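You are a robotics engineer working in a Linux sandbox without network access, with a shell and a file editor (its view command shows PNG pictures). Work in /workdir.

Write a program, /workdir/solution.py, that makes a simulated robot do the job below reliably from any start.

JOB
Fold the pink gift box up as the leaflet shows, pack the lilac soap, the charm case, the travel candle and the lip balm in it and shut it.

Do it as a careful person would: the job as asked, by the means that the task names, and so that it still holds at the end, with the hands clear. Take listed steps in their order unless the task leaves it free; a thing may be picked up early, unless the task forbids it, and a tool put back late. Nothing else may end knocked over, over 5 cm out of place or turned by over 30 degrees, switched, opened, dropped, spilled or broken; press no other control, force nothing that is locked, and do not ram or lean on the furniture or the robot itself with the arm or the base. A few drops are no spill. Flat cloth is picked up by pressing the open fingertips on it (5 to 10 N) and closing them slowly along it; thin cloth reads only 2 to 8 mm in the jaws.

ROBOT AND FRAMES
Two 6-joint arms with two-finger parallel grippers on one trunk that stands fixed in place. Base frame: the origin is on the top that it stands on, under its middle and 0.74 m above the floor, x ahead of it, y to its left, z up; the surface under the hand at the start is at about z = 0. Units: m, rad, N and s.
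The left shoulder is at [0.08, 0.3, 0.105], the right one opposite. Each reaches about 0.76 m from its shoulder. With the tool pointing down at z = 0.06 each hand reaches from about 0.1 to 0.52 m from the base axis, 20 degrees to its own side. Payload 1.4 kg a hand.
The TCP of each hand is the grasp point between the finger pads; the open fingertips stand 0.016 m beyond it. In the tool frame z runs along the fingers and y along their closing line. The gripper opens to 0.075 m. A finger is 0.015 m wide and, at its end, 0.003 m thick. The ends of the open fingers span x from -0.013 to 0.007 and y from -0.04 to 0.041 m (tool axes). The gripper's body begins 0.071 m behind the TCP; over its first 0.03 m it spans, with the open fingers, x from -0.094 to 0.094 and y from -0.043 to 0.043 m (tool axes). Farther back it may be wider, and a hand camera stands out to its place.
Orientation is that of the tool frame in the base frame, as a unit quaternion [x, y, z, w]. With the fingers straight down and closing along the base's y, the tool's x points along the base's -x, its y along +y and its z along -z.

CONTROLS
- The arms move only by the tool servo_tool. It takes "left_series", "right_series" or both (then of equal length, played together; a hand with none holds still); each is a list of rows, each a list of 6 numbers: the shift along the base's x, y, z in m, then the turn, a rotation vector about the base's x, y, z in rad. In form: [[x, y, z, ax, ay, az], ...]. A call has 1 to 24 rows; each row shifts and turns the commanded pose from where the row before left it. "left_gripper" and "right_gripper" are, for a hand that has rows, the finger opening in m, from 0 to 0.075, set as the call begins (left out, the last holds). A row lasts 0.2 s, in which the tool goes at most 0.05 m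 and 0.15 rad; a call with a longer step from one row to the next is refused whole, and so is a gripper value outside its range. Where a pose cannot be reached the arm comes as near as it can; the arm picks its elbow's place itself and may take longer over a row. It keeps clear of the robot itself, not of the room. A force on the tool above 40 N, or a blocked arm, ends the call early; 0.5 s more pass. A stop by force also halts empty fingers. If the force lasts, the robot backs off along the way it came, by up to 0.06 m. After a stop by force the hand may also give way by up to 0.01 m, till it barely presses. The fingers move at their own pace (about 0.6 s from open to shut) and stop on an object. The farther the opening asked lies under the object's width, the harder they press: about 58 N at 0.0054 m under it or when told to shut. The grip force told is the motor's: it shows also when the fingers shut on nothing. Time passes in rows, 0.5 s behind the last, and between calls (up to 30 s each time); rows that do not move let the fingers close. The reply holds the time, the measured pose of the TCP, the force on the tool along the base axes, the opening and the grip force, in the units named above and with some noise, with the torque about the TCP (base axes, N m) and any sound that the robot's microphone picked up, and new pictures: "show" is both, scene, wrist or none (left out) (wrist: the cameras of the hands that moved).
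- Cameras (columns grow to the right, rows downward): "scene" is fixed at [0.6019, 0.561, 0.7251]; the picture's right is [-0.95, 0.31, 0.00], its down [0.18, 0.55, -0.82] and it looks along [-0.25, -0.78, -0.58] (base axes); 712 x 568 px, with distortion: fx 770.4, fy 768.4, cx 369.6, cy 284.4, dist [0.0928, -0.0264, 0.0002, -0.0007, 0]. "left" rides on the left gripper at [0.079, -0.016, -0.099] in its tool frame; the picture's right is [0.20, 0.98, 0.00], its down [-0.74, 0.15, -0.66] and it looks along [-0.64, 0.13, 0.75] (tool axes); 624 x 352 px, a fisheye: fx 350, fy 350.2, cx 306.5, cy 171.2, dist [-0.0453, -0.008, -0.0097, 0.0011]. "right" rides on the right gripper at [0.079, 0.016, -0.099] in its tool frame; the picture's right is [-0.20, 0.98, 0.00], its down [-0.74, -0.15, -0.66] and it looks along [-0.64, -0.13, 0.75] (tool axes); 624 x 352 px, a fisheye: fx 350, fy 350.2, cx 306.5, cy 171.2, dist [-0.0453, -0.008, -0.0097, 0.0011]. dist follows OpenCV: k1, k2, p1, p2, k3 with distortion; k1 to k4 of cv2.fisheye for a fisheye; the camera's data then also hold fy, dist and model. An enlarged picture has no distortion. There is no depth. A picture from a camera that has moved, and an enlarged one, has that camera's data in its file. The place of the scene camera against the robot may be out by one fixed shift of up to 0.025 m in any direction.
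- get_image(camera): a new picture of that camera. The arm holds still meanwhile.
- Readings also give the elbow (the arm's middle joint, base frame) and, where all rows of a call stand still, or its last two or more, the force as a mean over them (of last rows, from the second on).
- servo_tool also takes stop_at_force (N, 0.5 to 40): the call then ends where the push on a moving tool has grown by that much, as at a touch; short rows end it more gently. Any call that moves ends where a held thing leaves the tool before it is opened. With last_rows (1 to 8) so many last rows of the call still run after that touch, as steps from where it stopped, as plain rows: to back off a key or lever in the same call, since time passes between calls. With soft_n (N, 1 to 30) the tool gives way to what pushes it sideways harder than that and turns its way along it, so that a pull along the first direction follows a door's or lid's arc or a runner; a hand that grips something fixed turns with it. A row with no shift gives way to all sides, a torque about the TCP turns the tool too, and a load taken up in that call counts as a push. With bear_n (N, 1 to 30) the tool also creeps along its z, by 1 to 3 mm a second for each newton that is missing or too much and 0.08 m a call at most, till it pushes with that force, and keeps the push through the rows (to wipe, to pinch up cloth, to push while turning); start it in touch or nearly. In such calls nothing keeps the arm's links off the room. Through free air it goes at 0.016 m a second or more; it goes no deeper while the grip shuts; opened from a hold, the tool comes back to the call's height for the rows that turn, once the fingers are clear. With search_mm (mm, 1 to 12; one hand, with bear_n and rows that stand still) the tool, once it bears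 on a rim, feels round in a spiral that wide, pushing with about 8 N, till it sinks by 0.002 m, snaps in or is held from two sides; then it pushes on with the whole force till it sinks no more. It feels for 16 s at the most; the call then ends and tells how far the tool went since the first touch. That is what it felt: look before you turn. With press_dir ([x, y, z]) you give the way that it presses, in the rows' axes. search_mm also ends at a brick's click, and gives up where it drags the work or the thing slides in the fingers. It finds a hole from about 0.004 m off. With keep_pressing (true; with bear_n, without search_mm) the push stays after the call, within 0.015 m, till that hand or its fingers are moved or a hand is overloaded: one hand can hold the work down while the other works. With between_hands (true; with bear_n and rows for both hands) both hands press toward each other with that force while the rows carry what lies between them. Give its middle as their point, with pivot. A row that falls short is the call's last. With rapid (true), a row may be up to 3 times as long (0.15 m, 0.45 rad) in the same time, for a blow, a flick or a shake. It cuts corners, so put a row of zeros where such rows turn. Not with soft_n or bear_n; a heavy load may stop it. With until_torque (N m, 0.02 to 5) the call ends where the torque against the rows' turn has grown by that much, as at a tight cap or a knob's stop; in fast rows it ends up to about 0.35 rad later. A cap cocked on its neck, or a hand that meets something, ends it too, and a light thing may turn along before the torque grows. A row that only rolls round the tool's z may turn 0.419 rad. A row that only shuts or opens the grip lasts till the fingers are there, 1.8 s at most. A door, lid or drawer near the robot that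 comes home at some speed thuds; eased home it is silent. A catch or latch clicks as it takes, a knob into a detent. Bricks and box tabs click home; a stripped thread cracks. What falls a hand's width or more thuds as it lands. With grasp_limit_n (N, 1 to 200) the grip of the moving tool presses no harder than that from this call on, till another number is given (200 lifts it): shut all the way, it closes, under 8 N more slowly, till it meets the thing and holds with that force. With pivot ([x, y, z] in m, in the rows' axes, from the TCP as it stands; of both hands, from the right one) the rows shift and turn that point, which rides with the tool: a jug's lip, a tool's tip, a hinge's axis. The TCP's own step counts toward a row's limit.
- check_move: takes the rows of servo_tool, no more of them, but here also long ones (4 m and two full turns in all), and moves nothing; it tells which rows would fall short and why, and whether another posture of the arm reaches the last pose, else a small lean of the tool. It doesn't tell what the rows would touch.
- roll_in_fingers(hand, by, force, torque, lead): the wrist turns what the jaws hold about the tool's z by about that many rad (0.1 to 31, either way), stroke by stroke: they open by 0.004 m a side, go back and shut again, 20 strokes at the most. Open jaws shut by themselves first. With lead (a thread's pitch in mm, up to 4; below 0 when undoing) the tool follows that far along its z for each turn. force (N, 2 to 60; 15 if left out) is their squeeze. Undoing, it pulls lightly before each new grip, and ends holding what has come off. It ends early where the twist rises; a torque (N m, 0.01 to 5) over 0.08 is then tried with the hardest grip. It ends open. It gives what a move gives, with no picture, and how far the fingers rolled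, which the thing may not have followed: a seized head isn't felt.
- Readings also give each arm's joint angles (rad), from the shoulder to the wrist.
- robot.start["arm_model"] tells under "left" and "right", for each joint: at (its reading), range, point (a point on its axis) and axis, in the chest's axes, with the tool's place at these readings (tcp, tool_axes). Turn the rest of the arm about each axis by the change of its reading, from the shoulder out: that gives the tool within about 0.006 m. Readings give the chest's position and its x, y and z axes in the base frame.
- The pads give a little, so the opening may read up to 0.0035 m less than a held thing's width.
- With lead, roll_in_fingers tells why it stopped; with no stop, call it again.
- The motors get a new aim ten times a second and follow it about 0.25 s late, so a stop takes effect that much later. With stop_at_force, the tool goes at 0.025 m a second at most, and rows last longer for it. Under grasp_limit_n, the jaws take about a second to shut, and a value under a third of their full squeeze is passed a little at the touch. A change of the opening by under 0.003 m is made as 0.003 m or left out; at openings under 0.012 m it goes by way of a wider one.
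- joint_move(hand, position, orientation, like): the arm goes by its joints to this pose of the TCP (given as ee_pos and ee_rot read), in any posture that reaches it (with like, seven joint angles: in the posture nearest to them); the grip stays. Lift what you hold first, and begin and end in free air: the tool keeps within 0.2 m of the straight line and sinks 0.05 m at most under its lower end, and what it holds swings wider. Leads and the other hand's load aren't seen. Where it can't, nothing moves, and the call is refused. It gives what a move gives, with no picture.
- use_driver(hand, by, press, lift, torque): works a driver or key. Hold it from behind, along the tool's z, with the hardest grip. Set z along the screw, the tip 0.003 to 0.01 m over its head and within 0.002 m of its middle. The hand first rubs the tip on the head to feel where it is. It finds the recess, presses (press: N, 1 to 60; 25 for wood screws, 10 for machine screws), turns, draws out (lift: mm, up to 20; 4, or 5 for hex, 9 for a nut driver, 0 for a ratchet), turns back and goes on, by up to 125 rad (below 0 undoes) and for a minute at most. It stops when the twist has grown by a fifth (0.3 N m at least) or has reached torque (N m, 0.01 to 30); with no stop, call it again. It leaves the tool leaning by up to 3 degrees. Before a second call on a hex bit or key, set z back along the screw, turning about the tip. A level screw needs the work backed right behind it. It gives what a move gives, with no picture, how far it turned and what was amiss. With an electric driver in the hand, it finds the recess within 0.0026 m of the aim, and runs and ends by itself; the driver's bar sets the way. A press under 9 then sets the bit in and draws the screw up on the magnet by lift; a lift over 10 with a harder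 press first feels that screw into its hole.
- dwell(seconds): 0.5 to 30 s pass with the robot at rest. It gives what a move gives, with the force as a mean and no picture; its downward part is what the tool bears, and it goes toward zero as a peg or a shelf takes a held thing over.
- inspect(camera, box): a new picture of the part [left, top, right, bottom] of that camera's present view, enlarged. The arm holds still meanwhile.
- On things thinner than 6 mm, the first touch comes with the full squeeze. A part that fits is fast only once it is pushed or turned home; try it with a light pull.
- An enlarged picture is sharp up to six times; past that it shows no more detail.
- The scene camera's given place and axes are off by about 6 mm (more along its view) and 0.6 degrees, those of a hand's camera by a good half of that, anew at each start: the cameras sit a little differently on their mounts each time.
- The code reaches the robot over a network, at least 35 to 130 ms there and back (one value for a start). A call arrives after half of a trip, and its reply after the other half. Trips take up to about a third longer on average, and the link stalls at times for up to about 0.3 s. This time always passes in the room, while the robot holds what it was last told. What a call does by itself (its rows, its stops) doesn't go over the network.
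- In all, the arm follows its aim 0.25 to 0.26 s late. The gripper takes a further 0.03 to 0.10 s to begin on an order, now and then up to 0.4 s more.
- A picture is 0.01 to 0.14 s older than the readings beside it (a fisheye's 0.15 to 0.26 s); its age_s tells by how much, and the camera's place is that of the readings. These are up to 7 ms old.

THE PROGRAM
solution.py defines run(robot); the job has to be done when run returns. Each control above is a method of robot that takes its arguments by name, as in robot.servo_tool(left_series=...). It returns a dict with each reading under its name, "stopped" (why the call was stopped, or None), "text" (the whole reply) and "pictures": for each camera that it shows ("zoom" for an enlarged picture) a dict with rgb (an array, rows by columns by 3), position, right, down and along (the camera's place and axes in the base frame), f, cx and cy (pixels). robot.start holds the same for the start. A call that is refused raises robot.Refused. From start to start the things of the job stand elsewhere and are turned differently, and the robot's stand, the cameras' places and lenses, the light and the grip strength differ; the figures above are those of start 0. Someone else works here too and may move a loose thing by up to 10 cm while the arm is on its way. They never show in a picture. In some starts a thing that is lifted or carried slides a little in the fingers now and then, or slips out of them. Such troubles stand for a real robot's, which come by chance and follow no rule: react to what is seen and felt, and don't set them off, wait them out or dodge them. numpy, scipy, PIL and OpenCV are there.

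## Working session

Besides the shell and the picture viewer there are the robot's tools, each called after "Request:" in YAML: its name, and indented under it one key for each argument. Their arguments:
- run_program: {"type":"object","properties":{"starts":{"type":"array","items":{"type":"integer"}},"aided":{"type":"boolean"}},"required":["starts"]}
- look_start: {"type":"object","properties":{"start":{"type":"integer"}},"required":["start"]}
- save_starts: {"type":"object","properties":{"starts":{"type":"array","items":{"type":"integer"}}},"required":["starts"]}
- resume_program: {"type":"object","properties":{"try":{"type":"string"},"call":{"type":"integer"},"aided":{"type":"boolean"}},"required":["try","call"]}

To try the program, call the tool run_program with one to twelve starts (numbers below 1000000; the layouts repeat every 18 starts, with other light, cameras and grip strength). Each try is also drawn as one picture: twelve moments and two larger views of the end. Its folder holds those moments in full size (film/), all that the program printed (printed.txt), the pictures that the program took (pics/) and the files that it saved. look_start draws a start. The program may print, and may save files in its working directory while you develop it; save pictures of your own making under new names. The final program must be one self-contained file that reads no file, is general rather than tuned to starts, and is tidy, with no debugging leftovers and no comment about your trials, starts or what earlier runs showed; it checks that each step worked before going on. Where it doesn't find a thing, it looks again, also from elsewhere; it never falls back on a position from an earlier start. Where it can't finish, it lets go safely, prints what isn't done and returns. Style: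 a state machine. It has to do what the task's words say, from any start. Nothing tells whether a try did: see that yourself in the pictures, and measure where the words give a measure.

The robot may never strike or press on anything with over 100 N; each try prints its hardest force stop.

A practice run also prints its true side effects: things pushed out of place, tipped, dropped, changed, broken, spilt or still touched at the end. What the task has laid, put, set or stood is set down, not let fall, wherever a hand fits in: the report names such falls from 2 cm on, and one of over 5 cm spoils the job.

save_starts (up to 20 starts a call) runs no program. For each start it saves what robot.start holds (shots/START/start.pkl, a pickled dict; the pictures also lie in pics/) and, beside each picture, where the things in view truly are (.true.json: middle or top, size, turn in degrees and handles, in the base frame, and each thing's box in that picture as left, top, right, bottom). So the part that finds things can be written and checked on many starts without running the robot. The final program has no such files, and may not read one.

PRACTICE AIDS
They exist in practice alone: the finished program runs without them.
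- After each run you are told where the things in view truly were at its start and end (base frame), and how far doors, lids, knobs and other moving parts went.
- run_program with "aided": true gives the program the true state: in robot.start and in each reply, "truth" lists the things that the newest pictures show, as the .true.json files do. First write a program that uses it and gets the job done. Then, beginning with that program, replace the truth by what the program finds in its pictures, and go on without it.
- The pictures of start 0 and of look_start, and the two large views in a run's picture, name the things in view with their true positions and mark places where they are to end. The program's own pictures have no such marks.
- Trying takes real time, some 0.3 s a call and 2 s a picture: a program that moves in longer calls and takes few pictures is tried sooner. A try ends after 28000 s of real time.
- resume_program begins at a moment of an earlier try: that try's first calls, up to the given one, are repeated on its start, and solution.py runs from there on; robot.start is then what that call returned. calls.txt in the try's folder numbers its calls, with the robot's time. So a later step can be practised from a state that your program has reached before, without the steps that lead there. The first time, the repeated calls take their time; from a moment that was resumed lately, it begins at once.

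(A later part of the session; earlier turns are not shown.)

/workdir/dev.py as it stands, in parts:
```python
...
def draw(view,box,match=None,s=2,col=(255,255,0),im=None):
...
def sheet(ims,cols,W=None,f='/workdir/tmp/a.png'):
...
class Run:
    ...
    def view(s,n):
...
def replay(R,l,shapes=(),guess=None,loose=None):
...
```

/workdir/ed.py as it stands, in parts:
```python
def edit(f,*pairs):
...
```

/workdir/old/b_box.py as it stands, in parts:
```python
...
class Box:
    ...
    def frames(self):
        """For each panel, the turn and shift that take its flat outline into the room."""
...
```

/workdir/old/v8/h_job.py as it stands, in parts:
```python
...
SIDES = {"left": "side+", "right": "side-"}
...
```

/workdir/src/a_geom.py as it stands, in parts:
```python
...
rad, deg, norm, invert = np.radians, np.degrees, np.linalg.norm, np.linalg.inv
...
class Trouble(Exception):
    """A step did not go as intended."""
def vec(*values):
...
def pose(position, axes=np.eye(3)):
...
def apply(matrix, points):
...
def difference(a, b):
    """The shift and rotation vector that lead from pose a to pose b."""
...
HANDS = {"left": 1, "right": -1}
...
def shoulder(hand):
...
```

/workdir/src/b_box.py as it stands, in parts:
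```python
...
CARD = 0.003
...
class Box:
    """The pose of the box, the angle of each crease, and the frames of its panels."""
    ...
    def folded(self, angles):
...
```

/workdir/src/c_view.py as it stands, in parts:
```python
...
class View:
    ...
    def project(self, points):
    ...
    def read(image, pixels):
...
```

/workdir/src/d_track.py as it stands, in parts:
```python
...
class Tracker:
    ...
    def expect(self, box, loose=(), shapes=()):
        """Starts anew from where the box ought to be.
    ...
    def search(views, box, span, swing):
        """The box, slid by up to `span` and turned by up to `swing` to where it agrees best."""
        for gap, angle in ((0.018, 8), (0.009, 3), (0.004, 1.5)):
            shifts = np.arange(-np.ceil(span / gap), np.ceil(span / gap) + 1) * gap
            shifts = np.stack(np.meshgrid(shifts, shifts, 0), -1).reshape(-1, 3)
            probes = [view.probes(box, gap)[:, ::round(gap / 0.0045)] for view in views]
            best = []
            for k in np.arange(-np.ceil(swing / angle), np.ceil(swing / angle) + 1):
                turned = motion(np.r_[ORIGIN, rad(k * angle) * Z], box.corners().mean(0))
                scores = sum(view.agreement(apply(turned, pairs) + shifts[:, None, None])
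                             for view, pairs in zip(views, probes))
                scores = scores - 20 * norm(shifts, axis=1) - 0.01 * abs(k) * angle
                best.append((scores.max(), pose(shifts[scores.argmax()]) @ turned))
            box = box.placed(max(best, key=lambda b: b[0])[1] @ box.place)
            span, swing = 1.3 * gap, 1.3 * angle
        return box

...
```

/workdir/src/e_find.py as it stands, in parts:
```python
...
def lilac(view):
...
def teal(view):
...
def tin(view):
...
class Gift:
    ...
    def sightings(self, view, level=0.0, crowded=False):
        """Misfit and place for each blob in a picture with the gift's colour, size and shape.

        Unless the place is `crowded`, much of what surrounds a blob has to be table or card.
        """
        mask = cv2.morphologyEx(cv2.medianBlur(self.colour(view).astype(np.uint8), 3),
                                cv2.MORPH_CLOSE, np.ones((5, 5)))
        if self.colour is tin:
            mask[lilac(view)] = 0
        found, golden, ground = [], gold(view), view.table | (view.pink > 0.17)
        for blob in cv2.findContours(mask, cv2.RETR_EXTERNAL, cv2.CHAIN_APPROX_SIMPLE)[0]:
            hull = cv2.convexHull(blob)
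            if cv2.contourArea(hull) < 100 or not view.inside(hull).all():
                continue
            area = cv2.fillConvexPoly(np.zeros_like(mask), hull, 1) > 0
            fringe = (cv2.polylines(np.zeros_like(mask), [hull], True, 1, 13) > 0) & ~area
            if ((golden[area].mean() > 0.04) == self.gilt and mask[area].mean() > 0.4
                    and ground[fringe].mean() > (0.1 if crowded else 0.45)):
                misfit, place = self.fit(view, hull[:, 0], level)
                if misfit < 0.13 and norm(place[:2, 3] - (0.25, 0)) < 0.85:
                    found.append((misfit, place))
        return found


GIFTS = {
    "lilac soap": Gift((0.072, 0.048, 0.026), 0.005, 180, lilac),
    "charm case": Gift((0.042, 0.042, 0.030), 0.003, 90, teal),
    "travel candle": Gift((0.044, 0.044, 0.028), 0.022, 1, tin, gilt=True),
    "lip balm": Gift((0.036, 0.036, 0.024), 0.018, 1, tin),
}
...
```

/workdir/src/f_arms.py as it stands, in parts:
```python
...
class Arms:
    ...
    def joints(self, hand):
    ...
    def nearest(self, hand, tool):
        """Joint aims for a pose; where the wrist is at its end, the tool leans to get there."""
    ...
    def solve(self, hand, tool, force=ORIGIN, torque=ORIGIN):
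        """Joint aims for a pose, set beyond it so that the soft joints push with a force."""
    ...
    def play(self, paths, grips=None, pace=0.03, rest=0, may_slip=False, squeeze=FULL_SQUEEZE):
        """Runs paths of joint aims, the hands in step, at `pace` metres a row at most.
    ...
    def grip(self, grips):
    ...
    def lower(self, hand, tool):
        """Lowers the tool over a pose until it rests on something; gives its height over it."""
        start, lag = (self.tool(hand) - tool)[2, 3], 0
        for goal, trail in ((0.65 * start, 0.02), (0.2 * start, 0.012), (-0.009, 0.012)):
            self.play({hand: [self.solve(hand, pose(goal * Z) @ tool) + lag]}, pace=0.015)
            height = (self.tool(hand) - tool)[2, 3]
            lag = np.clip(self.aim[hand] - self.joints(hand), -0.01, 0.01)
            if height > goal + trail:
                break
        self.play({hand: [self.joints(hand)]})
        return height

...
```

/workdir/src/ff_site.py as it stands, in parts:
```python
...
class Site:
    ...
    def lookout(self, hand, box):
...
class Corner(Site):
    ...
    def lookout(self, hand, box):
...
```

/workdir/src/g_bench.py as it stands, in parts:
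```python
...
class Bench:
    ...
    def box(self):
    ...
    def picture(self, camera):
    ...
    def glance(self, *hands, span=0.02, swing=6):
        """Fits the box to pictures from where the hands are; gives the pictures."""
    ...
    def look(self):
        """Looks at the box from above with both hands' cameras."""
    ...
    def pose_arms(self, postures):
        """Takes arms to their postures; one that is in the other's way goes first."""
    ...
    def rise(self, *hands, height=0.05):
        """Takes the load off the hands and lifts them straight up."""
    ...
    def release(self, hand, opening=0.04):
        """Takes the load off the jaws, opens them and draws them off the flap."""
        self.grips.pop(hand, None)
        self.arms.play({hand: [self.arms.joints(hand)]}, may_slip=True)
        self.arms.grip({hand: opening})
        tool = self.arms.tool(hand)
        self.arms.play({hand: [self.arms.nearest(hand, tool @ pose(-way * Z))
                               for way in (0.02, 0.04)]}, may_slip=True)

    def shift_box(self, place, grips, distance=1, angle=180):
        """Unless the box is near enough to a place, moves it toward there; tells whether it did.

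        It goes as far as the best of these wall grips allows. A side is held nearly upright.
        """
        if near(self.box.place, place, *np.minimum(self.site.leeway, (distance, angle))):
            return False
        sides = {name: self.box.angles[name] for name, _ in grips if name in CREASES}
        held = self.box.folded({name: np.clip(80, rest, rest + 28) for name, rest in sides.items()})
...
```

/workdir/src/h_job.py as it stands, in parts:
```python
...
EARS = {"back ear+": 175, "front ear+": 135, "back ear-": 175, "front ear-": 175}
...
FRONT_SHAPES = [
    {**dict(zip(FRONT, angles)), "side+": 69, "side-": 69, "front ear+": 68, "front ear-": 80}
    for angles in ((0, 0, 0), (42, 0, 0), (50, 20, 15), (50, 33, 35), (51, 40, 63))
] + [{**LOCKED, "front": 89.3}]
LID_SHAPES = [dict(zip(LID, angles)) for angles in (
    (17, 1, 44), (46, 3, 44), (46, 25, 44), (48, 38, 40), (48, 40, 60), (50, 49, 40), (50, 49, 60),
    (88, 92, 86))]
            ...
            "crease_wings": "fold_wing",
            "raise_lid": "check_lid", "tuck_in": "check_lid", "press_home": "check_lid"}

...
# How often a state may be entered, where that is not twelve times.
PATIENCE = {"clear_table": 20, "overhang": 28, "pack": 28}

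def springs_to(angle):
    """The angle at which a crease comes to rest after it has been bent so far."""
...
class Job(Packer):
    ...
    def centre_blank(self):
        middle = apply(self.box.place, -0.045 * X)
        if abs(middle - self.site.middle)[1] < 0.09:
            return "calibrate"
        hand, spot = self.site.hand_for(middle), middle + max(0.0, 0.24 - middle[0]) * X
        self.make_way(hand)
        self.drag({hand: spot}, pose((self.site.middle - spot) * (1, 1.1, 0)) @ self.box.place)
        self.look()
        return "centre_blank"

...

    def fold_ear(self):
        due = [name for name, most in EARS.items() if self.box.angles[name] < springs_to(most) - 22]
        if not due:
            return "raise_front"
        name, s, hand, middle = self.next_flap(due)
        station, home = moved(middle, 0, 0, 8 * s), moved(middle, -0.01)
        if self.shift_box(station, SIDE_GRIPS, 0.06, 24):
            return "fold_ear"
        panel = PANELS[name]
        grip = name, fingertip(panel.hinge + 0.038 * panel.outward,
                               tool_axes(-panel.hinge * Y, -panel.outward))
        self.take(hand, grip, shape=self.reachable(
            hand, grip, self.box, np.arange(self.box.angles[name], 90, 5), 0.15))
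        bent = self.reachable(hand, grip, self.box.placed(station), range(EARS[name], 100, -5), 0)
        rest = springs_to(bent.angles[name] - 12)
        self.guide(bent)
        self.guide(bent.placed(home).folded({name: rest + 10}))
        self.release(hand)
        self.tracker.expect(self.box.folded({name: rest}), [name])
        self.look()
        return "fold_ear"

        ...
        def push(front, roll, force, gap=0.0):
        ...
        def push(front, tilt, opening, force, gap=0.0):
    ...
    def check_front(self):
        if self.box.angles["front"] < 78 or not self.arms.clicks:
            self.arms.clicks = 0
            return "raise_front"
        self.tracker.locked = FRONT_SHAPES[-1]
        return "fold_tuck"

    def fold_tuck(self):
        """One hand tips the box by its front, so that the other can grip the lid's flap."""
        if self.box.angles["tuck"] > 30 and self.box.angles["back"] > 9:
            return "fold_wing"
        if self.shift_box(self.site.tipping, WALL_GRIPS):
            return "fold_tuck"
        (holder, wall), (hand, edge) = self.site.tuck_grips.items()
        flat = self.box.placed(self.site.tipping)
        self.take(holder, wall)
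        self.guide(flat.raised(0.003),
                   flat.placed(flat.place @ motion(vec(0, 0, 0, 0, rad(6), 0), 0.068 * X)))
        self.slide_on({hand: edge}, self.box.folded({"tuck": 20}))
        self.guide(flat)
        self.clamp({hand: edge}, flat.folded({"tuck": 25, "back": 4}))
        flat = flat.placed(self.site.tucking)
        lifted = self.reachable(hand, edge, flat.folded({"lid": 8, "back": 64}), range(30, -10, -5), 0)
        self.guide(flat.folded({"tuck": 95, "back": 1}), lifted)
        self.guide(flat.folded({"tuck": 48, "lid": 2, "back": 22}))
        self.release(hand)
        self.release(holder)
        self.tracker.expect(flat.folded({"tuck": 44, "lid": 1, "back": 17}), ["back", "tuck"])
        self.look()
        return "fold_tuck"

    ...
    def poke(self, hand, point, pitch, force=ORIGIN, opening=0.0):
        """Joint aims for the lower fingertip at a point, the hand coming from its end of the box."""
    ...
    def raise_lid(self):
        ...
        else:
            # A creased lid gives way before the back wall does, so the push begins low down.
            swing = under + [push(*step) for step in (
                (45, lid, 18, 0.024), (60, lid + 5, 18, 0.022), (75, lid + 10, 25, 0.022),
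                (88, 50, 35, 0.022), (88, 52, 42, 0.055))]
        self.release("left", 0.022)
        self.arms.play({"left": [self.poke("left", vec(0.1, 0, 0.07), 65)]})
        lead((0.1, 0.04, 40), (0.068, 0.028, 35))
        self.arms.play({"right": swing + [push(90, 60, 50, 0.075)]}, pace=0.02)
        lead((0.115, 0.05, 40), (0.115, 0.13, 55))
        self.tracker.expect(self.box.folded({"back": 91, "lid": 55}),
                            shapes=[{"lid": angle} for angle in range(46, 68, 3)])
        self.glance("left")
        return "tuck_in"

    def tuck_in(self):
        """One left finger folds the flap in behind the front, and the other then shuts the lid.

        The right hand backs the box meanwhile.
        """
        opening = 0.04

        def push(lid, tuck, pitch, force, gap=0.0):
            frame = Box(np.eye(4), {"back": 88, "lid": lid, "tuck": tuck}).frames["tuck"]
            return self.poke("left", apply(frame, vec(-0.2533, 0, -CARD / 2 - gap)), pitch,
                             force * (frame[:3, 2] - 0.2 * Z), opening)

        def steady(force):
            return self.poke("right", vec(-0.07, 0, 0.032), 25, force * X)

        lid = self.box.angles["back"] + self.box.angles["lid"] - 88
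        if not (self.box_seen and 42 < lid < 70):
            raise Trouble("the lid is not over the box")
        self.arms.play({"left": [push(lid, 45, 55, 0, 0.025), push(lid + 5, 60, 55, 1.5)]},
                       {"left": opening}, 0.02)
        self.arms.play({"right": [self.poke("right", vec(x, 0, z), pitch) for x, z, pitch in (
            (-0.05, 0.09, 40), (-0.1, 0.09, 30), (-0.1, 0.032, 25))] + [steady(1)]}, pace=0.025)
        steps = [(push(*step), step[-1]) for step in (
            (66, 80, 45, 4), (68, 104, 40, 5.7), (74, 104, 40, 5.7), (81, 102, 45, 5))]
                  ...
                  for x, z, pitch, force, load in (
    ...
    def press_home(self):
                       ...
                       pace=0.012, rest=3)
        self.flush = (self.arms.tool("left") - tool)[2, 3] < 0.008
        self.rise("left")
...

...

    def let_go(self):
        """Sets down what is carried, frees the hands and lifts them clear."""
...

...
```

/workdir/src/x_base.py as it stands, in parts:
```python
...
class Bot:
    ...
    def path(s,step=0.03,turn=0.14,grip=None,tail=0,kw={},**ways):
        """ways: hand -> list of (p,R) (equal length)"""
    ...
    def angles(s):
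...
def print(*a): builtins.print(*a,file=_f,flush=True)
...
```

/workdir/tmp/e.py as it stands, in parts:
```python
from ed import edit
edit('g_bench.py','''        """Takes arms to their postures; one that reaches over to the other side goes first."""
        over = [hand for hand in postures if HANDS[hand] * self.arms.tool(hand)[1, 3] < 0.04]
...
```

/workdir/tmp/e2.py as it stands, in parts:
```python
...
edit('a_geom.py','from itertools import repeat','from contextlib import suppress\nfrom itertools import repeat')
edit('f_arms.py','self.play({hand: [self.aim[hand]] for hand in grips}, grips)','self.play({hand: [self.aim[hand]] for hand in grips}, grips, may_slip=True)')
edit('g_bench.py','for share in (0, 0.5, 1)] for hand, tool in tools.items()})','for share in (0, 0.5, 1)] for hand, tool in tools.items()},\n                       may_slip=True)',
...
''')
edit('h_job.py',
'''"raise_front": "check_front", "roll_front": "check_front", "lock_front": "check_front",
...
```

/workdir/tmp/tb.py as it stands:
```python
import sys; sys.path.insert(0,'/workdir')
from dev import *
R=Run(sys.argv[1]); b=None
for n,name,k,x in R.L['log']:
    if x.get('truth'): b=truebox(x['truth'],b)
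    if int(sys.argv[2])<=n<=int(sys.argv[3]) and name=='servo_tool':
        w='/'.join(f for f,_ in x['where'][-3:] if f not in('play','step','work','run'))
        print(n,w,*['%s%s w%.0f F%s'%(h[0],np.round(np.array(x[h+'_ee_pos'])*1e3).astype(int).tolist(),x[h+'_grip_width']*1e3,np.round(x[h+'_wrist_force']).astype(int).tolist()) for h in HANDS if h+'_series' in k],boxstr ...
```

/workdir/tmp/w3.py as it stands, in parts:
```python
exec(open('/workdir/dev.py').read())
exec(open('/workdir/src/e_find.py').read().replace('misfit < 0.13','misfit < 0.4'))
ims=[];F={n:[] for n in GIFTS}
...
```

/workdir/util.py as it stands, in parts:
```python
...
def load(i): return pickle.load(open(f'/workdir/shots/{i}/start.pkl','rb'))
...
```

```bash
cd /workdir && cat > tmp/be.py <<'EOF'
import sys,glob,pickle
o=[]
for d in sorted(glob.glob('/workdir/runs/07[1-9]_*')):
    try: L=pickle.load(open(d+'/log.pkl','rb'))
    except Exception: continue
    S=[pickle.loads(b) for n,b in L['snaps']]
    f=lambda st:[s for s in S if s['state']==st]
    if not f('fold_wing') or not f('lock_front'): continue
    g=lambda s,n:'%.0f/%.0f'%(s['box'][1][n],s['true'][1][n])
    a,b,c=f('lock_front')[0],f('fold_tuck')[0],f('fold_wing')[0]
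    o.append(' '.join([d.split('/')[-1][1:].replace('_start','.'),g(a,'back ear-'),g(b,'back ear-'),'+',g(b,'back ear+'),'ba',g(c,'back')]))
print(' | '.join(o))
EOF
python3 tmp/be.py; python3 tmp/tb.py 077_start40 490 513 | cut -c1-170 | head -12
```

```text
71.39 88/86 89/86 + 88/85 ba 18/18 | 71.41 84/86 89/86 + 88/86 ba 18/18 | 71.43 88/87 90/87 + 89/86 ba 18/18 | 71.45 87/87 91/87 + 87/86 ba 17/18 | 71.47 88/88 91/88 + 88/86 ba 18/18 | 71.49 88/86 89/86 + 88/86 ba 18/18 | 71.5 87/87 90/87 + 88/86 ba 18/18 | 72.33 87/86 89/86 + 88/86 ba 18/18 | 72.37 87/88 92/88 + 87/84 ba 18/18 | 72.44 88/88 91/88 + 88/85 ba 21/21 | 72.47 87/87 91/87 + 88/85 ba 19/19 | 72.52 88/87 90/87 + 88/85 ba 18/20 | 72.57 86/87 90/87 + 89/86 ba 17/18 | 72.60 88/88 90/88 + 87/85 ba 17/18 | 72.66 88/87 90/87 + 89/86 ba 19/19 | 72.68 85/86 90/86 + 87/84 ba 19/19 | 73.72 88/87 90/87 + 87/85 ba 18/18 | 73.73 87/87 91/87 + 87/85 ba 18/18 | 73.75 86/87 89/86 + 89/86 ba 20/20 | 73.77 86/87 91/87 + 88/86 ba 19/18 | 73.79 88/87 90/87 + 87/85 ba 16/17 | 73.81 85/86 89/86 + 88/85 ba 18/20 | 73.84 87/87 90/87 + 88/86 ba 19/19 | 74.28 87/86 89/86 + 88/86 ba 19/19 | 75.22 86/84 85/84 + 86/86 ba 19/18 | 76.38 85/85 85/85 + 86/86 ba 19/17 | 76.74 84/85 84/83 + 86/86 ba 19/18 | 76.92 83/83 83/83 + 85/85 ba 18/18 | 76.94 85/84 85/84 + 85/86 ba 17/17 | 77.10 85/88 90/88 + 88/85 ba 18/17 | 77.17 86/87 90/87 + 89/86 ba 19/20 | 77.20 85/86 85/86 + 85/85 ba 18/18 | 77.22 88/86 87/86 + 87/86 ba 19/18 | 77.38 84/84 85/84 + 86/86 ba 17/17 | 77.40 88/86 78/78 + 85/86 ba 14/2 | 77.54 86/87 90/87 + 88/86 ba 20/19 | 77.56 79/80 79/80 + 85/85 ba 19/11 | 77.58 87/85 86/85 + 85/86 ba 18/17 | 77.74 83/84 82/82 + 85/86 ba 19/18 | 77.94 86/85 87/85 + 87/86 ba 18/17
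490 pinch_front/pinch l[186, -70, 30] w9 F[0, 1, -1] (202,-128,2) h59 fr=90 to=69 in=111 s+88 fe+90 be+86 s-88 fe-90 be-86 
491 lock_front/release r[258, -218, 34] w2 F[-1, 0, 1] (202,-128,2) h59 fr=90 to=69 in=111 s+88 fe+90 be+86 s-88 fe-90 be-86 
492 release/grip r[258, -218, 34] w24 F[0, 2, 0] (201,-130,2) h58 fr=90 to=68 in=112 s+88 fe+90 be+86 s-88 fe-90 be-86 
493 lock_front/release r[248, -238, 65] w24 F[-1, 2, -2] (201,-130,2) h58 fr=90 to=68 in=112 s+88 fe+90 be+86 s-88 fe-90 be-78 
494 lock_front/rise r[246, -241, 87] w24 F[1, 0, -2] (200,-131,2) h58 fr=90 to=68 in=112 s+88 fe+90 be+86 s-88 fe-90 be-78 
495 lock_front/travel r[296, -129, 82] w0 F[-1, 0, -1] (200,-131,2) h58 fr=90 to=68 in=112 s+88 fe+90 be+86 s-88 fe-90 be-78 
497 lock_front/settle r[296, -125, 75] w0 F[-1, 0, 0] (200,-131,2) h58 fr=90 to=68 in=112 s+88 fe+90 be+86 s-88 fe-90 be-78 
498 lock_front/press r[298, -126, 63] w0 F[1, 1, 3] (200,-131,2) h58 fr=90 to=68 in=112 s+88 fe+90 be+86 s-88 fe-90 be-78 
499 lock_front/press r[299, -127, 62] w0 F[-2, -1, 10] (200,-131,2) h58 fr=90 to=68 in=112 s+88 fe+90 be+86 s-88 fe-90 be-78 
500 lock_front/press r[299, -126, 61] w0 F[-1, -1, 19] (200,-131,2) h58 fr=90 to=70 in=111 s+88 fe+90 be+86 s-88 fe-90 be-78 
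501 lock_front/press r[299, -127, 60] w0 F[-2, -1, 21] (200,-131,2) h58 fr=90 to=74 in=107 s+88 fe+90 be+86 s-88 fe-90 be-78 
502 lock_front l[185, -72, 30] w13 F[1, 0, 0] (200,-131,2) h58 fr=89 to=82 in=97 s+89 fe+90 be+86 s-89 fe-90 be-78 
```

```bash
cd /workdir && cat > tmp/sh.py <<'EOF'
import sys; sys.path.insert(0,'/workdir')
from dev import *
def shows(view,box):
    points=apply(box.place,np.moveaxis(np.mgrid[-0.06:0.06:0.002,-0.085:0.085:0.002,0.02:1][...,0],0,-1))
    return view.read((lilac(view)|teal(view)).astype(np.float32),view.project(points)).sum()
o={}
for d in sorted(glob.glob('runs/069_*')+glob.glob('runs/07*')):
    try: R=Run(d[5:]+'/')
    except Exception: continue
    if R.d.split('/')[-1]!=d[5:]: continue
    k=0
    for l in R.L['looks']:
        if l['state'] in('tuck_in','press_home') and len(l['pics'])==2 and l['true'] and k<2 or (d.endswith('077_start40') and l['n']>870 and len(l['pics'])==2):
            k+=1; T=Box(*l['true']); F=Box(*l['found']); s=lambda b:b.angles['back']+b.angles['lid']
            o.setdefault(s(T)>165,[]).append('%.0f/%.0f:%s'%(s(T),s(F),','.join('%.0f'%shows(R.view(R.L['pics'][k]['n']),F) for k in l['pics'])))
for k in o: print(k,' '.join(o[k]))
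EOF
python3 tmp/sh.py; ./out 077 22 | grep -B7 -A6 'not where' | cut -c1-120; for s in 17 20 22 38; do ./out 077 $s | grep -A1 'passed its limit' | grep -v '>>' | rev | cut -c1-90 | rev; done
```

```text
False 89/76:843,0 90/89:819,0 88/87:868,0 90/88:845,0 84/68:821,0 89/88:825,0 88/87:1038,0 90/89:1029,0 89/76:870,0 91/90:812,0 88/91:792,0 90/89:823,0 100/100:1140,0 73/73:971,6 78/78:1074,0 100/178:376,801 88/87:405,639 90/89:533,819 82/101:577,725 152/177:0,0 152/185:0,0 89/90:359,645 91/91:403,662 88/89:388,606 90/89:392,700
True 183/171:0,0 182/171:0,0 182/171:0,0 179/172:0,0 177/172:0,0 180/172:0,0 178/172:0,0 180/172:0,0 178/175:0,0 180/176:0,0 178/170:0,0 180/170:0,0 177/171:0,0 180/172:0,0 178/172:0,0 180/172:0,0 179/177:0,0 180/177:0,0 180/171:0,0 180/174:0,0 180/173:0,0 178/172:0,0 180/172:0,0 179/172:0,0 180/171:0,0 178/177:0,0 180/174:0,0 180/172:0,0 180/171:0,0 169/171:0,0 180/172:0,0 179/172:0,0 180/170:0,0 180/177:0,0 180/177:0,0 178/173:0,0 180/172:0,0 178/172:0,0 180/172:0,0 180/176:0,0 180/176:0,0 178/170:0,0 180/170:0,0 178/171:0,0 180/176:0,0 177/170:0,0 180/172:0,0 178/177:0,0 180/172:0,0 180/171:0,0 179/172:0,0 180/170:0,0 178/177:0,0 178/176:0,0 178/171:0,0 180/170:0,0 178/177:0,0 178/174:0,0
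  . pick r 40 level 3
  . put charm [0, 0] [ 0.6  -0.45] [-42. 381.]
== clear_table 122 t170 (279,-375,2) h-108 
  . pick r 40 level 1
  . put trave [5, -7] [ 0.58 -0.52] [ 82. 331.]
== clear_table 141 t192 (279,-375,2) h-108 
== recover 143 t194 (278,-375,2) h-108 
!! TROUBLE the lip balm is not where it was seen ['clear_table', 'park', 'carry', 'carry', 'hover']
   143  (278,-375,2) h-108  | w 75.1 75.1 F [0, 0, 0] [1, -1, 0]
== survey 145 t196 (278,-375,2) h-108 
  . look 150 s q0.71 -1 -2 -0.3
  . look 151 r q0.67 -0 +0 -0.1
  . look 153 r q0.63 -0 +0 -0.2
  . look 155 r q0.87 -0 -0 -0.2bash: rev: command not found
bash: rev: command not found
bash: rev: command not found
bash: rev: command not found
bash: rev: command not found
bash: rev: command not found
bash: rev: command not found
bash: rev: command not found
```

```bash
cd /workdir && for s in 17 20 22 38; do ./out 077 $s | grep 'TROUBLE.*passed its limit' | sed 's/.*\[/[/'; done; python3 - <<'EOF'
from dev import *
ims=[]
for r in ('077_start22','077_start94'):
    R=Run(r)
    ns=[n for n,b in R.L['snaps'] if pickle.loads(b)['state']=='recover'][:1 if '22' in r else 3]
    for n in ns:
        v=R.view(n); im=draw(v,None,s=1); p=v.project(vec(*v.T['lip balm']['centre'])); cv2.circle(im,tuple(p.astype(int)),5,(0,0,255),1); ims.append(im)
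        d=pickle.loads([b for m,b in R.L['snaps'] if m<n][-1]); print(n,d['gifts']['lip balm'][:3,3].round(3),v.T['lip balm']['centre'],[(round(m,3),p[:2,3].round(3)) for m,p in GIFTS['lip balm'].sightings(v,0,True)])
sheet(ims,2,W=624)
for r in ('077_start17','077_start20','077_start22','077_start38'):
    R=Run(r)
    for n,name,k,x in R.L['log']:
        if 'passed its limit' in (x.get('stopped') or ''):
            h=[h for h in HANDS if h+'_series' in k][0]
            print(r,n,[(np.round(R.log[m][3][h+'_ee_pos'],3).tolist(),round(R.log[m][3][h+'_wrist_force'][2]),round(1e3*np.sum(R.log[m][2][h+'_series'],0)[2])) for m in (n-2,n-1,n)])
EOF
```

```text
!! TROUBLE stopped in row 2 (right hand): the force on the tool passed its limit at 40 N (the readings are from after the stop); the commanded pose is now the measured on
!! TROUBLE stopped in row 2 (left hand): the force on the tool passed its limit at 40 N (the readings are from after the stop); the commanded pose is now the measured one
!! TROUBLE stopped in row 2 (left hand): the force on the tool passed its limit at 40 N (the readings are from after the stop); the commanded pose is now the measured one
!! TROUBLE stopped in row 2 (right hand): the force on the tool passed its limit at 40 N (the readings are from after the stop); the commanded pose is now the measured on
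!! TROUBLE stopped in row 2 (left hand): the force on the tool passed its limit at 40 N (the readings are from after the stop); the commanded pose is now the measured oneTraceback (most recent call last):
  File "<stdin>", line 7, in <module>
  File "/workdir/dev.py", line 27, in view
    k=s.byn[n]; p=s.L['pics'][k]; v=View(p['cam'],s.pic(k),p['joints'],p['balance']); v.camera=p['camera']; v.T=p['T']; v.n=n; return v
      ~~~~~^^^
KeyError: 62
```

View /workdir/tmp/a.png

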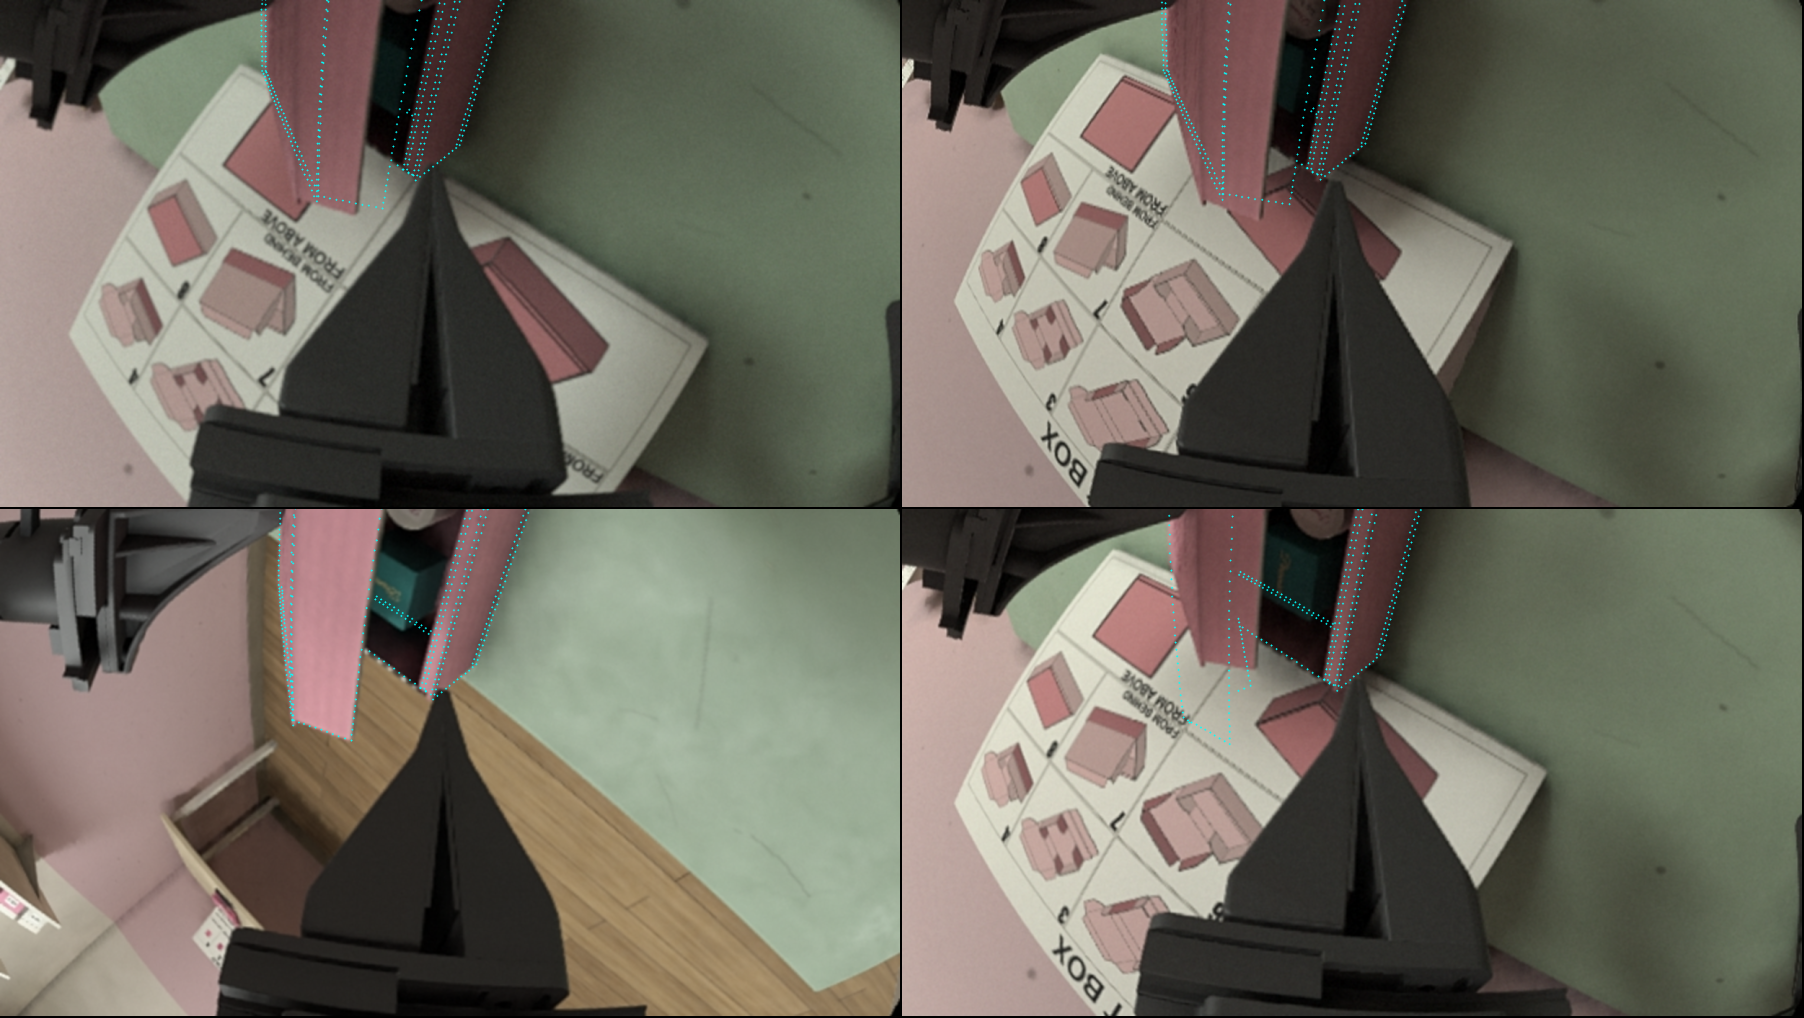

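```bash
cd /workdir && python3 - <<'EOF'
from dev import *
import re
ims=[]
for r in ('077_start22','077_start94'):
    R=Run(r)
    ns=[n for n,b in R.L['snaps'] if pickle.loads(b)['state']=='recover' and n in R.byn and n<400]
    for n in ns:
        v=R.view(n); im=draw(v,None,s=1); p=v.project(vec(*v.T['lip balm']['centre'])).astype(int); c=np.s_[max(0,p[1]-60):p[1]+60,max(0,p[0]-80):p[0]+80]; ims+=[im[c],np.dstack([tin(v)[c]*np.uint8(255)]*3)]
        G=GIFTS['lip balm']; f=G.fit; M=[]; G.fit=lambda *a:(M.append(f(*a)),M[-1])[1]; G.sightings(v,0,True); del G.fit
        print(n,p,v.T['lip balm']['centre'],[(round(m,3),p[:2,3].round(3)) for m,p in M])
sheet(ims,4,W=240)
for r in ('077_start17','077_start20','077_start22','077_start38'):
    R=Run(r)
    for n,name,k,x in R.L['log']:
        if 'passed its limit' in (x.get('stopped') or ''):
            h=[h for h in HANDS if h+'_series' in k][0]
            print(r,n,[w for w,_ in x['where']][-3:-1],[(np.round(R.log[m][3][h+'_ee_pos'],3).tolist(),round(R.log[m][3][h+'_wrist_force'][2]),round(1e3*np.sum(R.log[m][2][h+'_series'],0)[2])) for m in (n-2,n-1,n)])
EOF
```

```text
143 [295  74] [0.28, -0.601, 0.012] [(np.float64(0.309), array([ 0.277, -0.63 ]))]
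117 [316  41] [0.28, -0.601, 0.012] [(np.float64(0.639), array([ 0.55 , -0.982])), (np.float64(0.137), array([ 0.276, -0.636]))]
145 [368  53] [0.28, -0.601, 0.012] [(np.float64(0.113), array([ 0.302, -0.611]))]
170 [283  58] [0.28, -0.601, 0.012] [(np.float64(0.252), array([ 0.571, -0.996])), (np.float64(0.367), array([ 0.273, -0.645]))]
077_start17 430 ['pick', 'lower'] [([0.228, -0.526, 0.052], 1, -21), ([0.229, -0.524, 0.029], 1, -22), ([0.23, -0.525, 0.024], 2, -19)]
077_start20 63 ['pick', 'lower'] [([0.194, -0.094, 0.056], 1, -16), ([0.191, -0.093, 0.026], 1, -29), ([0.19, -0.095, 0.017], 1, -20)]
077_start20 700 ['carry', 'lower'] [([0.274, -0.04, 0.071], 0, -24), ([0.274, -0.042, 0.035], 0, -35), ([0.275, -0.04, 0.028], 0, -20)]
077_start22 62 ['pick', 'lower'] [([0.041, -0.114, 0.054], 0, -19), ([0.042, -0.114, 0.029], 1, -26), ([0.042, -0.114, 0.018], 2, -19)]
077_start38 64 ['pick', 'lower'] [([0.187, -0.091, 0.05], 1, -18), ([0.187, -0.092, 0.024], 2, -26), ([0.186, -0.092, 0.017], 2, -20)]
```

View /workdir/tmp/a.png

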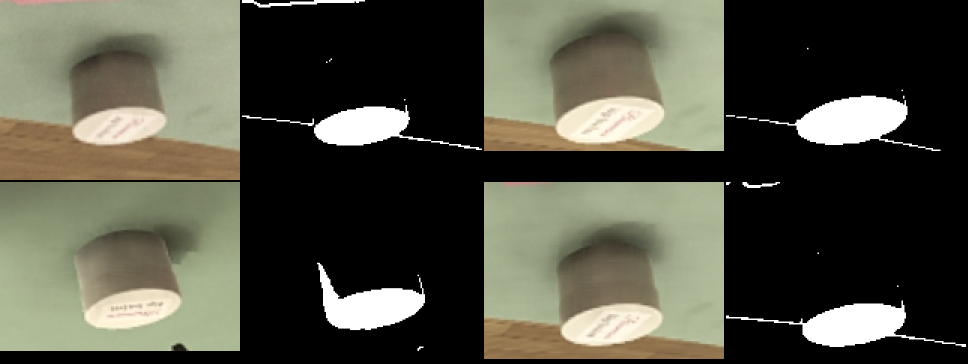

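```bash
cd /workdir && sed -n 1,62p src/c_view.py; grep -n "JOINT_STIFFNESS =" src/*.py
```

```text
# ---------------------------------------------------------------- pictures

TABLE_TINT = vec(0.93, 1.0, 0.86)


class View:
    """A picture with its camera, and the colour classes that the searches use."""

    def __init__(self, name, picture, joints=None, balance=None):
        self.name, self.lens, self.joints = name, picture, joints
        self.given = pose(picture["position"],
                          np.array([picture["right"], picture["down"], picture["along"]]).T)
        self.camera = self.given
        rgb = cv2.GaussianBlur(np.asarray(picture["rgb"], np.float32), (0, 0), 0.8) + 2
        self.height, self.width = rgb.shape[:2]
        ratio = rgb / rgb[..., 1:2]
        green = ((ratio[..., 0] < 0.99) & (ratio[..., 0] > 0.8) & (ratio[..., 2] < 0.97)
                 & (rgb[..., 1] > 70))
        self.balance = np.ones(3) if balance is None else balance
        if green.mean() > 0.05:
            self.balance = TABLE_TINT / np.median(ratio[green], 0)
        self.rgb = rgb * self.balance.astype(np.float32)
        r, g, b = np.moveaxis(self.rgb, 2, 0)
        self.light = (r + g + b) / 3
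        self.red, self.blue = np.log(r / g), np.log(b / g)
        self.pink = self.red - np.abs(self.blue - 0.02)
        self.blush = r - g - np.abs(b - 1.02 * g)
        self.table = (self.red < 0) & (self.red > -0.25) & (self.blue < -0.05) & (self.light > 40)
        self.table_light = np.median(self.light[self.table]) if self.table.any() else 255
        self.card = (1 * (self.pink > 0.17) - (self.pink < -0.08)) * (self.light > 40)

    @property
    def eye(self):
        return self.camera[:3, 3]

    def project(self, points):
        x, y, z = np.moveaxis((points - self.eye) @ self.camera[:3, :3], -1, 0)
        model, k = self.lens.get("model"), self.lens.get("dist")
        if model == "fisheye":
            r = np.hypot(x, y) + 1e-9
            t = np.minimum(np.arctan2(r, z), 1.35)
            scale = t * np.polyval([k[3], k[2], k[1], k[0], 1], t * t) / r
            x, y = x * scale, y * scale
        else:
            x, y = x / np.maximum(z, 1e-3), y / np.maximum(z, 1e-3)
            if model:
                r2 = np.minimum(x * x + y * y, 1.0)
                scale = np.polyval([k[4], k[1], k[0], 1], r2)
                x, y = (x * scale + 2 * k[2] * x * y + k[3] * (r2 + 2 * x * x),
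                        y * scale + 2 * k[3] * x * y + k[2] * (r2 + 2 * y * y))
        return np.stack([self.lens["f"] * x + self.lens["cx"],
                         self.lens.get("fy", self.lens["f"]) * y + self.lens["cy"]], -1)

    def ground(self, pixel, height):
        """The point at a height that shows at a pixel."""
        ray = self.camera[:3, 2].copy()
        for _ in range(12):
            ray += self.camera[:3, :2] @ (pixel - self.project(self.eye + ray)) / self.lens["f"]
        return self.eye + ray * (height - self.eye[2]) / min(ray[2], -1e-3)

    def inside(self, pixels, border=2):
        return np.all((pixels > border) & (pixels < vec(self.width, self.height) - 1 - border), -1)
src/a_geom.py:95:JOINT_STIFFNESS = vec(80, 80, 80, 10, 10, 10)
```

```bash
cd /workdir && python3 - <<'EOF'
from dev import *
A=[]
for d in sorted(glob.glob('runs/07[37]_*')):
    L=pickle.load(open(d+'/log.pkl','rb'))['log']; run=[]
    for e in L+[(0,0,0,{'where':[]})]:
        if any(w=='lower' for w,_ in e[3]['where']): run.append(e); continue
        if len(run)>=4:
            h=[h for h in HANDS if h+'_series' in run[0][2]][0]; z=[x[h+'_ee_pos'][2] for *_,x in run]; dz=[np.sum(k[h+'_series'],0)[2] for _,_,k,_ in run]
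            A.append((norm((run[2][3][h+'_ee_pos']-shoulder(h))[:2]),run[2][3][h+'_wrist_force'][2],-9+1e3*(z[2]-z[1]-dz[2]),run[1][3][h+'_wrist_force'][2]))
        run=[]
A=np.array(A)
for a,b in ((0,.22),(.22,.27),(.27,.32),(.32,.38),(.38,.48),(.48,.7)):
    B=A[(A[:,0]>a)&(A[:,0]<=b)]; print(a,len(B),'force',np.percentile(B[:,1],(0,10,50,90,100)).round(),'level~',np.percentile(B[:,2],(0,10,50,90,100)).round(1))
EOF
```

```text
Traceback (most recent call last):
  File "<stdin>", line 8, in <module>
KeyError: 'left_series'
```

```bash
cd /workdir && cat > tmp/lw.py <<'EOF'
import sys; sys.path.insert(0,'/workdir')
from dev import *
A=[]
for d in sorted(glob.glob('runs/'+sys.argv[1]+'_*')):
    L=pickle.load(open(d+'/log.pkl','rb'))['log']; run=[]
    for e in L+[(0,0,0,{'where':[]})]:
        if any(w=='lower' for w,_ in e[3]['where']): run.append(e); continue
        if len(run)==4:
            h=[h for h in HANDS if h+'_series' in run[0][2]][0]; z=[x[h+'_ee_pos'][2] for *_,x in run]; dz=[np.sum(k[h+'_series'],0)[2] for _,_,k,_ in run]
            A.append((norm((run[2][3][h+'_ee_pos']-shoulder(h))[:2]),run[2][3][h+'_wrist_force'][2],-9+1e3*(z[2]-z[1]-dz[2]),run[1][3][h+'_wrist_force'][2]))
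        run=[]
A=np.array(A)
for a,b in ((0,.22),(.22,.27),(.27,.32),(.32,.38),(.38,.48),(.48,.7)):
    B=A[(A[:,0]>a)&(A[:,0]<=b)]; print(a,len(B),'force',np.percentile(B[:,1],(0,10,50,90,100)).round(),'level~',np.percentile(B[:,2],(0,10,50,90,100)).round(1),'prev',B[:,3].max().round())
EOF
python3 tmp/lw.py '07[37]'
```

```text
0 22 force [ 8. 11. 14. 18. 20.] level~ [-3.5 -2.6  0.1  3.7  5.1] prev 4.0
0.22 63 force [ 5.  7. 12. 18. 22.] level~ [-5.4 -1.8  1.4  6.   7.2] prev 5.0
0.27 91 force [ 5.  7. 10. 15. 20.] level~ [-10.3  -1.6   1.5   5.4  10.5] prev 5.0
0.32 61 force [ 5.  7. 10. 14. 18.] level~ [-5.  -2.3  0.8  5.9 11.5] prev 5.0
0.38 63 force [ 3.  6.  9. 12. 17.] level~ [-7.8 -1.8  1.4  6.9 11. ] prev 6.0
0.48 71 force [ 1.  3.  6.  8. 12.] level~ [-2.6 -0.7  1.6  6.7  9.4] prev 2.0
```

```bash
cd /workdir && python3 - <<'EOF'
from ed import edit
edit('f_arms.py',
("        for goal, trail in","            height = (self.tool"),
"""        for goal, trail in ((0.65 * start, 0.02), (0.2 * start, 0.012), (-0.009, 0.012)):
            self.play({hand: [self.solve(hand, pose(goal * Z) @ tool) + lag]},
                      pace=0.013 if goal > 0 else 0.005)
""")
edit('e_find.py',"""            mask[lilac(view)] = 0
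""","""            mask = cv2.morphologyEx(mask * ~lilac(view), cv2.MORPH_OPEN, np.ones((3, 3)))
""")
edit('d_track.py',"""                scores = scores - 20 * norm(shifts, axis=1) - 0.01 * abs(k) * angle
""","""                scores = scores - 20 * ways - (ways / span) ** 2 - 0.01 * abs(k) * angle
""","""            best = []
""","""            ways, best = norm(shifts, axis=1), []
""")
edit('g_bench.py',
("        self.grips.pop(hand, None)","    def shift_box"),
'''        name, _ = self.grips.pop(hand, (None, None))
        self.arms.play({hand: [self.arms.joints(hand)]}, may_slip=True)
        self.arms.grip({hand: opening})
        tool = self.arms.tool(hand)
        # Drawn off an upright side wall at a slant, a finger would catch the ear.
        away = Z if name in SIDES.values() and self.box.angles[name] > 85 else -tool[:3, 2]
        self.arms.play({hand: [self.arms.nearest(hand, pose(way * away) @ tool)
                               for way in (0.02, 0.04)]}, may_slip=True)

''')
edit('h_job.py',
("        due = [name for name, most in EARS.items()","        name, s, hand, middle"),
'''        due = self.slack_ears()
        if not due:
            return "check_front"
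''',
"""    def fold_ear(self):
""",'''    def slack_ears(self):
        """The ears that are not folded enough; a back ear that stands out blocks the back wall."""
        fussy = self.visits["fold_ear"] < 11
        return [name for name, most in EARS.items()
                if springs_to(most) - self.box.angles[name] > (8.5 if fussy and "back" in name else 22)]

    def fold_ear(self):
''',
"""        self.tracker.locked = FRONT_SHAPES[-1]
        return "fold_tuck"
""","""        self.tracker.locked = FRONT_SHAPES[-1]
        return "fold_ear" if self.slack_ears() else "fold_tuck"
""",
'''PATIENCE = {"clear_table": 20, "overhang": 28, "pack": 28}''','''PATIENCE = {"clear_table": 20, "overhang": 28, "fold_ear": 18, "raise_front": 16, "pack": 28}''',
'''"lid": 1, "back": 17}), ["back", "tuck"])''','''"lid": 1, "back": 17}), ["back", "tuck"],
                            [{"lid": 19, "back": 3}])''',
"""        self.arms.play({"right": swing + [push(90, 60, 50, 0.075)]}, pace=0.02)
""","""        # A slanting finger meets the lid sooner.
        swing.append(push(90, 60 + self.site.slants["right"] / 6, 50, 0.075))
        self.arms.play({"right": swing}, pace=0.02)
""",
("""        self.tracker.expect(self.box.folded({"back": 91, "lid": 55}),""","    def tuck_in"),
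'''        self.tracker.expect(self.box.folded({"back": 91, "lid": 55}),
                            shapes=[{"lid": angle} for angle in range(49, 65, 3)])
        return "tuck_in"

    def lid_angle(self):
        """How far the lid is over the box, told by its flap's edge against the dark inside."""
        tuck = np.clip(self.box.angles["tuck"], 42, 65)
        view, = self.glance("left")
        edge = np.linspace((-0.267, -0.05, -CARD / 2), (-0.267, 0.05, -CARD / 2), 25)

        def contrast(lid):
            frame = self.box.folded({"back": 91, "lid": lid - 3, "tuck": tuck}).frames["tuck"]
            flap, beyond = view.read(view.light, view.project(
                apply(frame, np.array([edge + 0.002 * X, edge - 0.002 * X]))))
            return np.sum((flap - beyond) / (flap + beyond + 20))

        lid = max(np.arange(45, 71, 0.5), key=contrast)
        if not self.box_seen or contrast(lid) < 3:
            raise Trouble("the lid is not over the box")
        return lid

''',
("""        lid = self.box.angles["back"] + self.box.angles["lid"] - 88""","""        self.arms.play({"left": [push(lid, 45"""),"""        lid = self.lid_angle()
""",
("        self.flush = (self.arms.tool(","    def let_go"),
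'''        height = (self.arms.tool("left") - tool)[2, 3]
        self.rise("left", height=0.07)
        self.arms.play({"left": [self.poke("left", vec(0.115, 0, 0.13), 55)]}, {"left": 0}, rest=1)
        self.flush = height < 0.008 and not self.gifts_show(self.picture("left"))
        self.pose_arms({"left": self.site.lookout("left", self.box)})
        self.tracker.expect(self.box, shapes=LID_SHAPES)
        self.look()
        return "check_lid"

    def gifts_show(self, view):
        """Whether a picture shows the gifts' colours inside the box."""
        inside = np.moveaxis(np.mgrid[-0.06:0.06:0.002, -0.085:0.085:0.002, 0.02:1][..., 0], 0, -1)
        return view.read((lilac(view) | teal(view)).astype(np.float32),
                         view.project(apply(self.box.place, inside))).sum() > 40

    def check_lid(self):
        if self.box.angles["back"] + self.box.angles["lid"] < 155:
            self.flush = False
            return "raise_lid"
        if any(map(self.gifts_show, self.views)):
            self.tracker.expect(self.box.folded(LID_SHAPES[0]), shapes=LID_SHAPES[:-1])
            self.look()
            return "check_lid"
        return "done" if self.flush else "press_home"

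''')
EOF
cat > tmp/rp.py <<'EOF'
import sys; sys.path.insert(0,'/workdir')
from dev import *
n=0
for d in sorted(glob.glob('runs/'+sys.argv[1])):
    R=Run(d[5:]+'/')
    for l in R.L['looks']:
        if len(l['pics'])==1 and l['true'] and l['state'] not in('survey','calibrate','pack','clear_table'):
            up=l['state']=='raise_lid' and l['guess'][1]['back']>80
            t,vs,q=replay(R,l,shapes=[{'lid':a} for a in range(49,65,3)] if up else []); n+=1
            T=Box(*l['true']); e=[1e3*norm(difference(T.place,b)[:2]) for b in (l['guess'][0],l['found'][0],t.box.place)]
            if abs(e[1]-e[2])>2 or e[2]>14: print(d[5:],l['n'],l['state'],up,np.round(e),'%.2f %.2f'%(l['q'],q))
print(n)
EOF
export OMP_NUM_THREADS=1; python3 tmp/rp.py '073_*' > tmp/o1.txt & python3 tmp/rp.py '077_*' | head -30; wait; cat tmp/o1.txt
```

```text
077_start40 849 raise_lid True [ 9. 67.  4.] 0.29 0.44
077_start54 258 lock_front False [12. 16. 16.] 0.41 0.41
077_start58 803 raise_lid True [ 8. 64.  6.] 0.34 0.50
077_start58 1089 raise_lid True [29. 29. 29.] 0.00 0.00
107
073_start72 275 lock_front False [11. 15. 15.] 0.39 0.39
073_start73 280 lock_front False [16. 21. 21.] 0.40 0.40
073_start77 524 raise_lid False [12. 16. 16.] 0.50 0.50
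073_start89 356 lock_front False [10. 14. 14.] 0.58 0.58
073_start89 370 lock_front False [15. 22. 22.] 0.47 0.47
073_start89 441 lock_front False [22. 14. 14.] 0.45 0.47
073_start89 455 lock_front False [ 7. 22. 22.] 0.64 0.64
51
```

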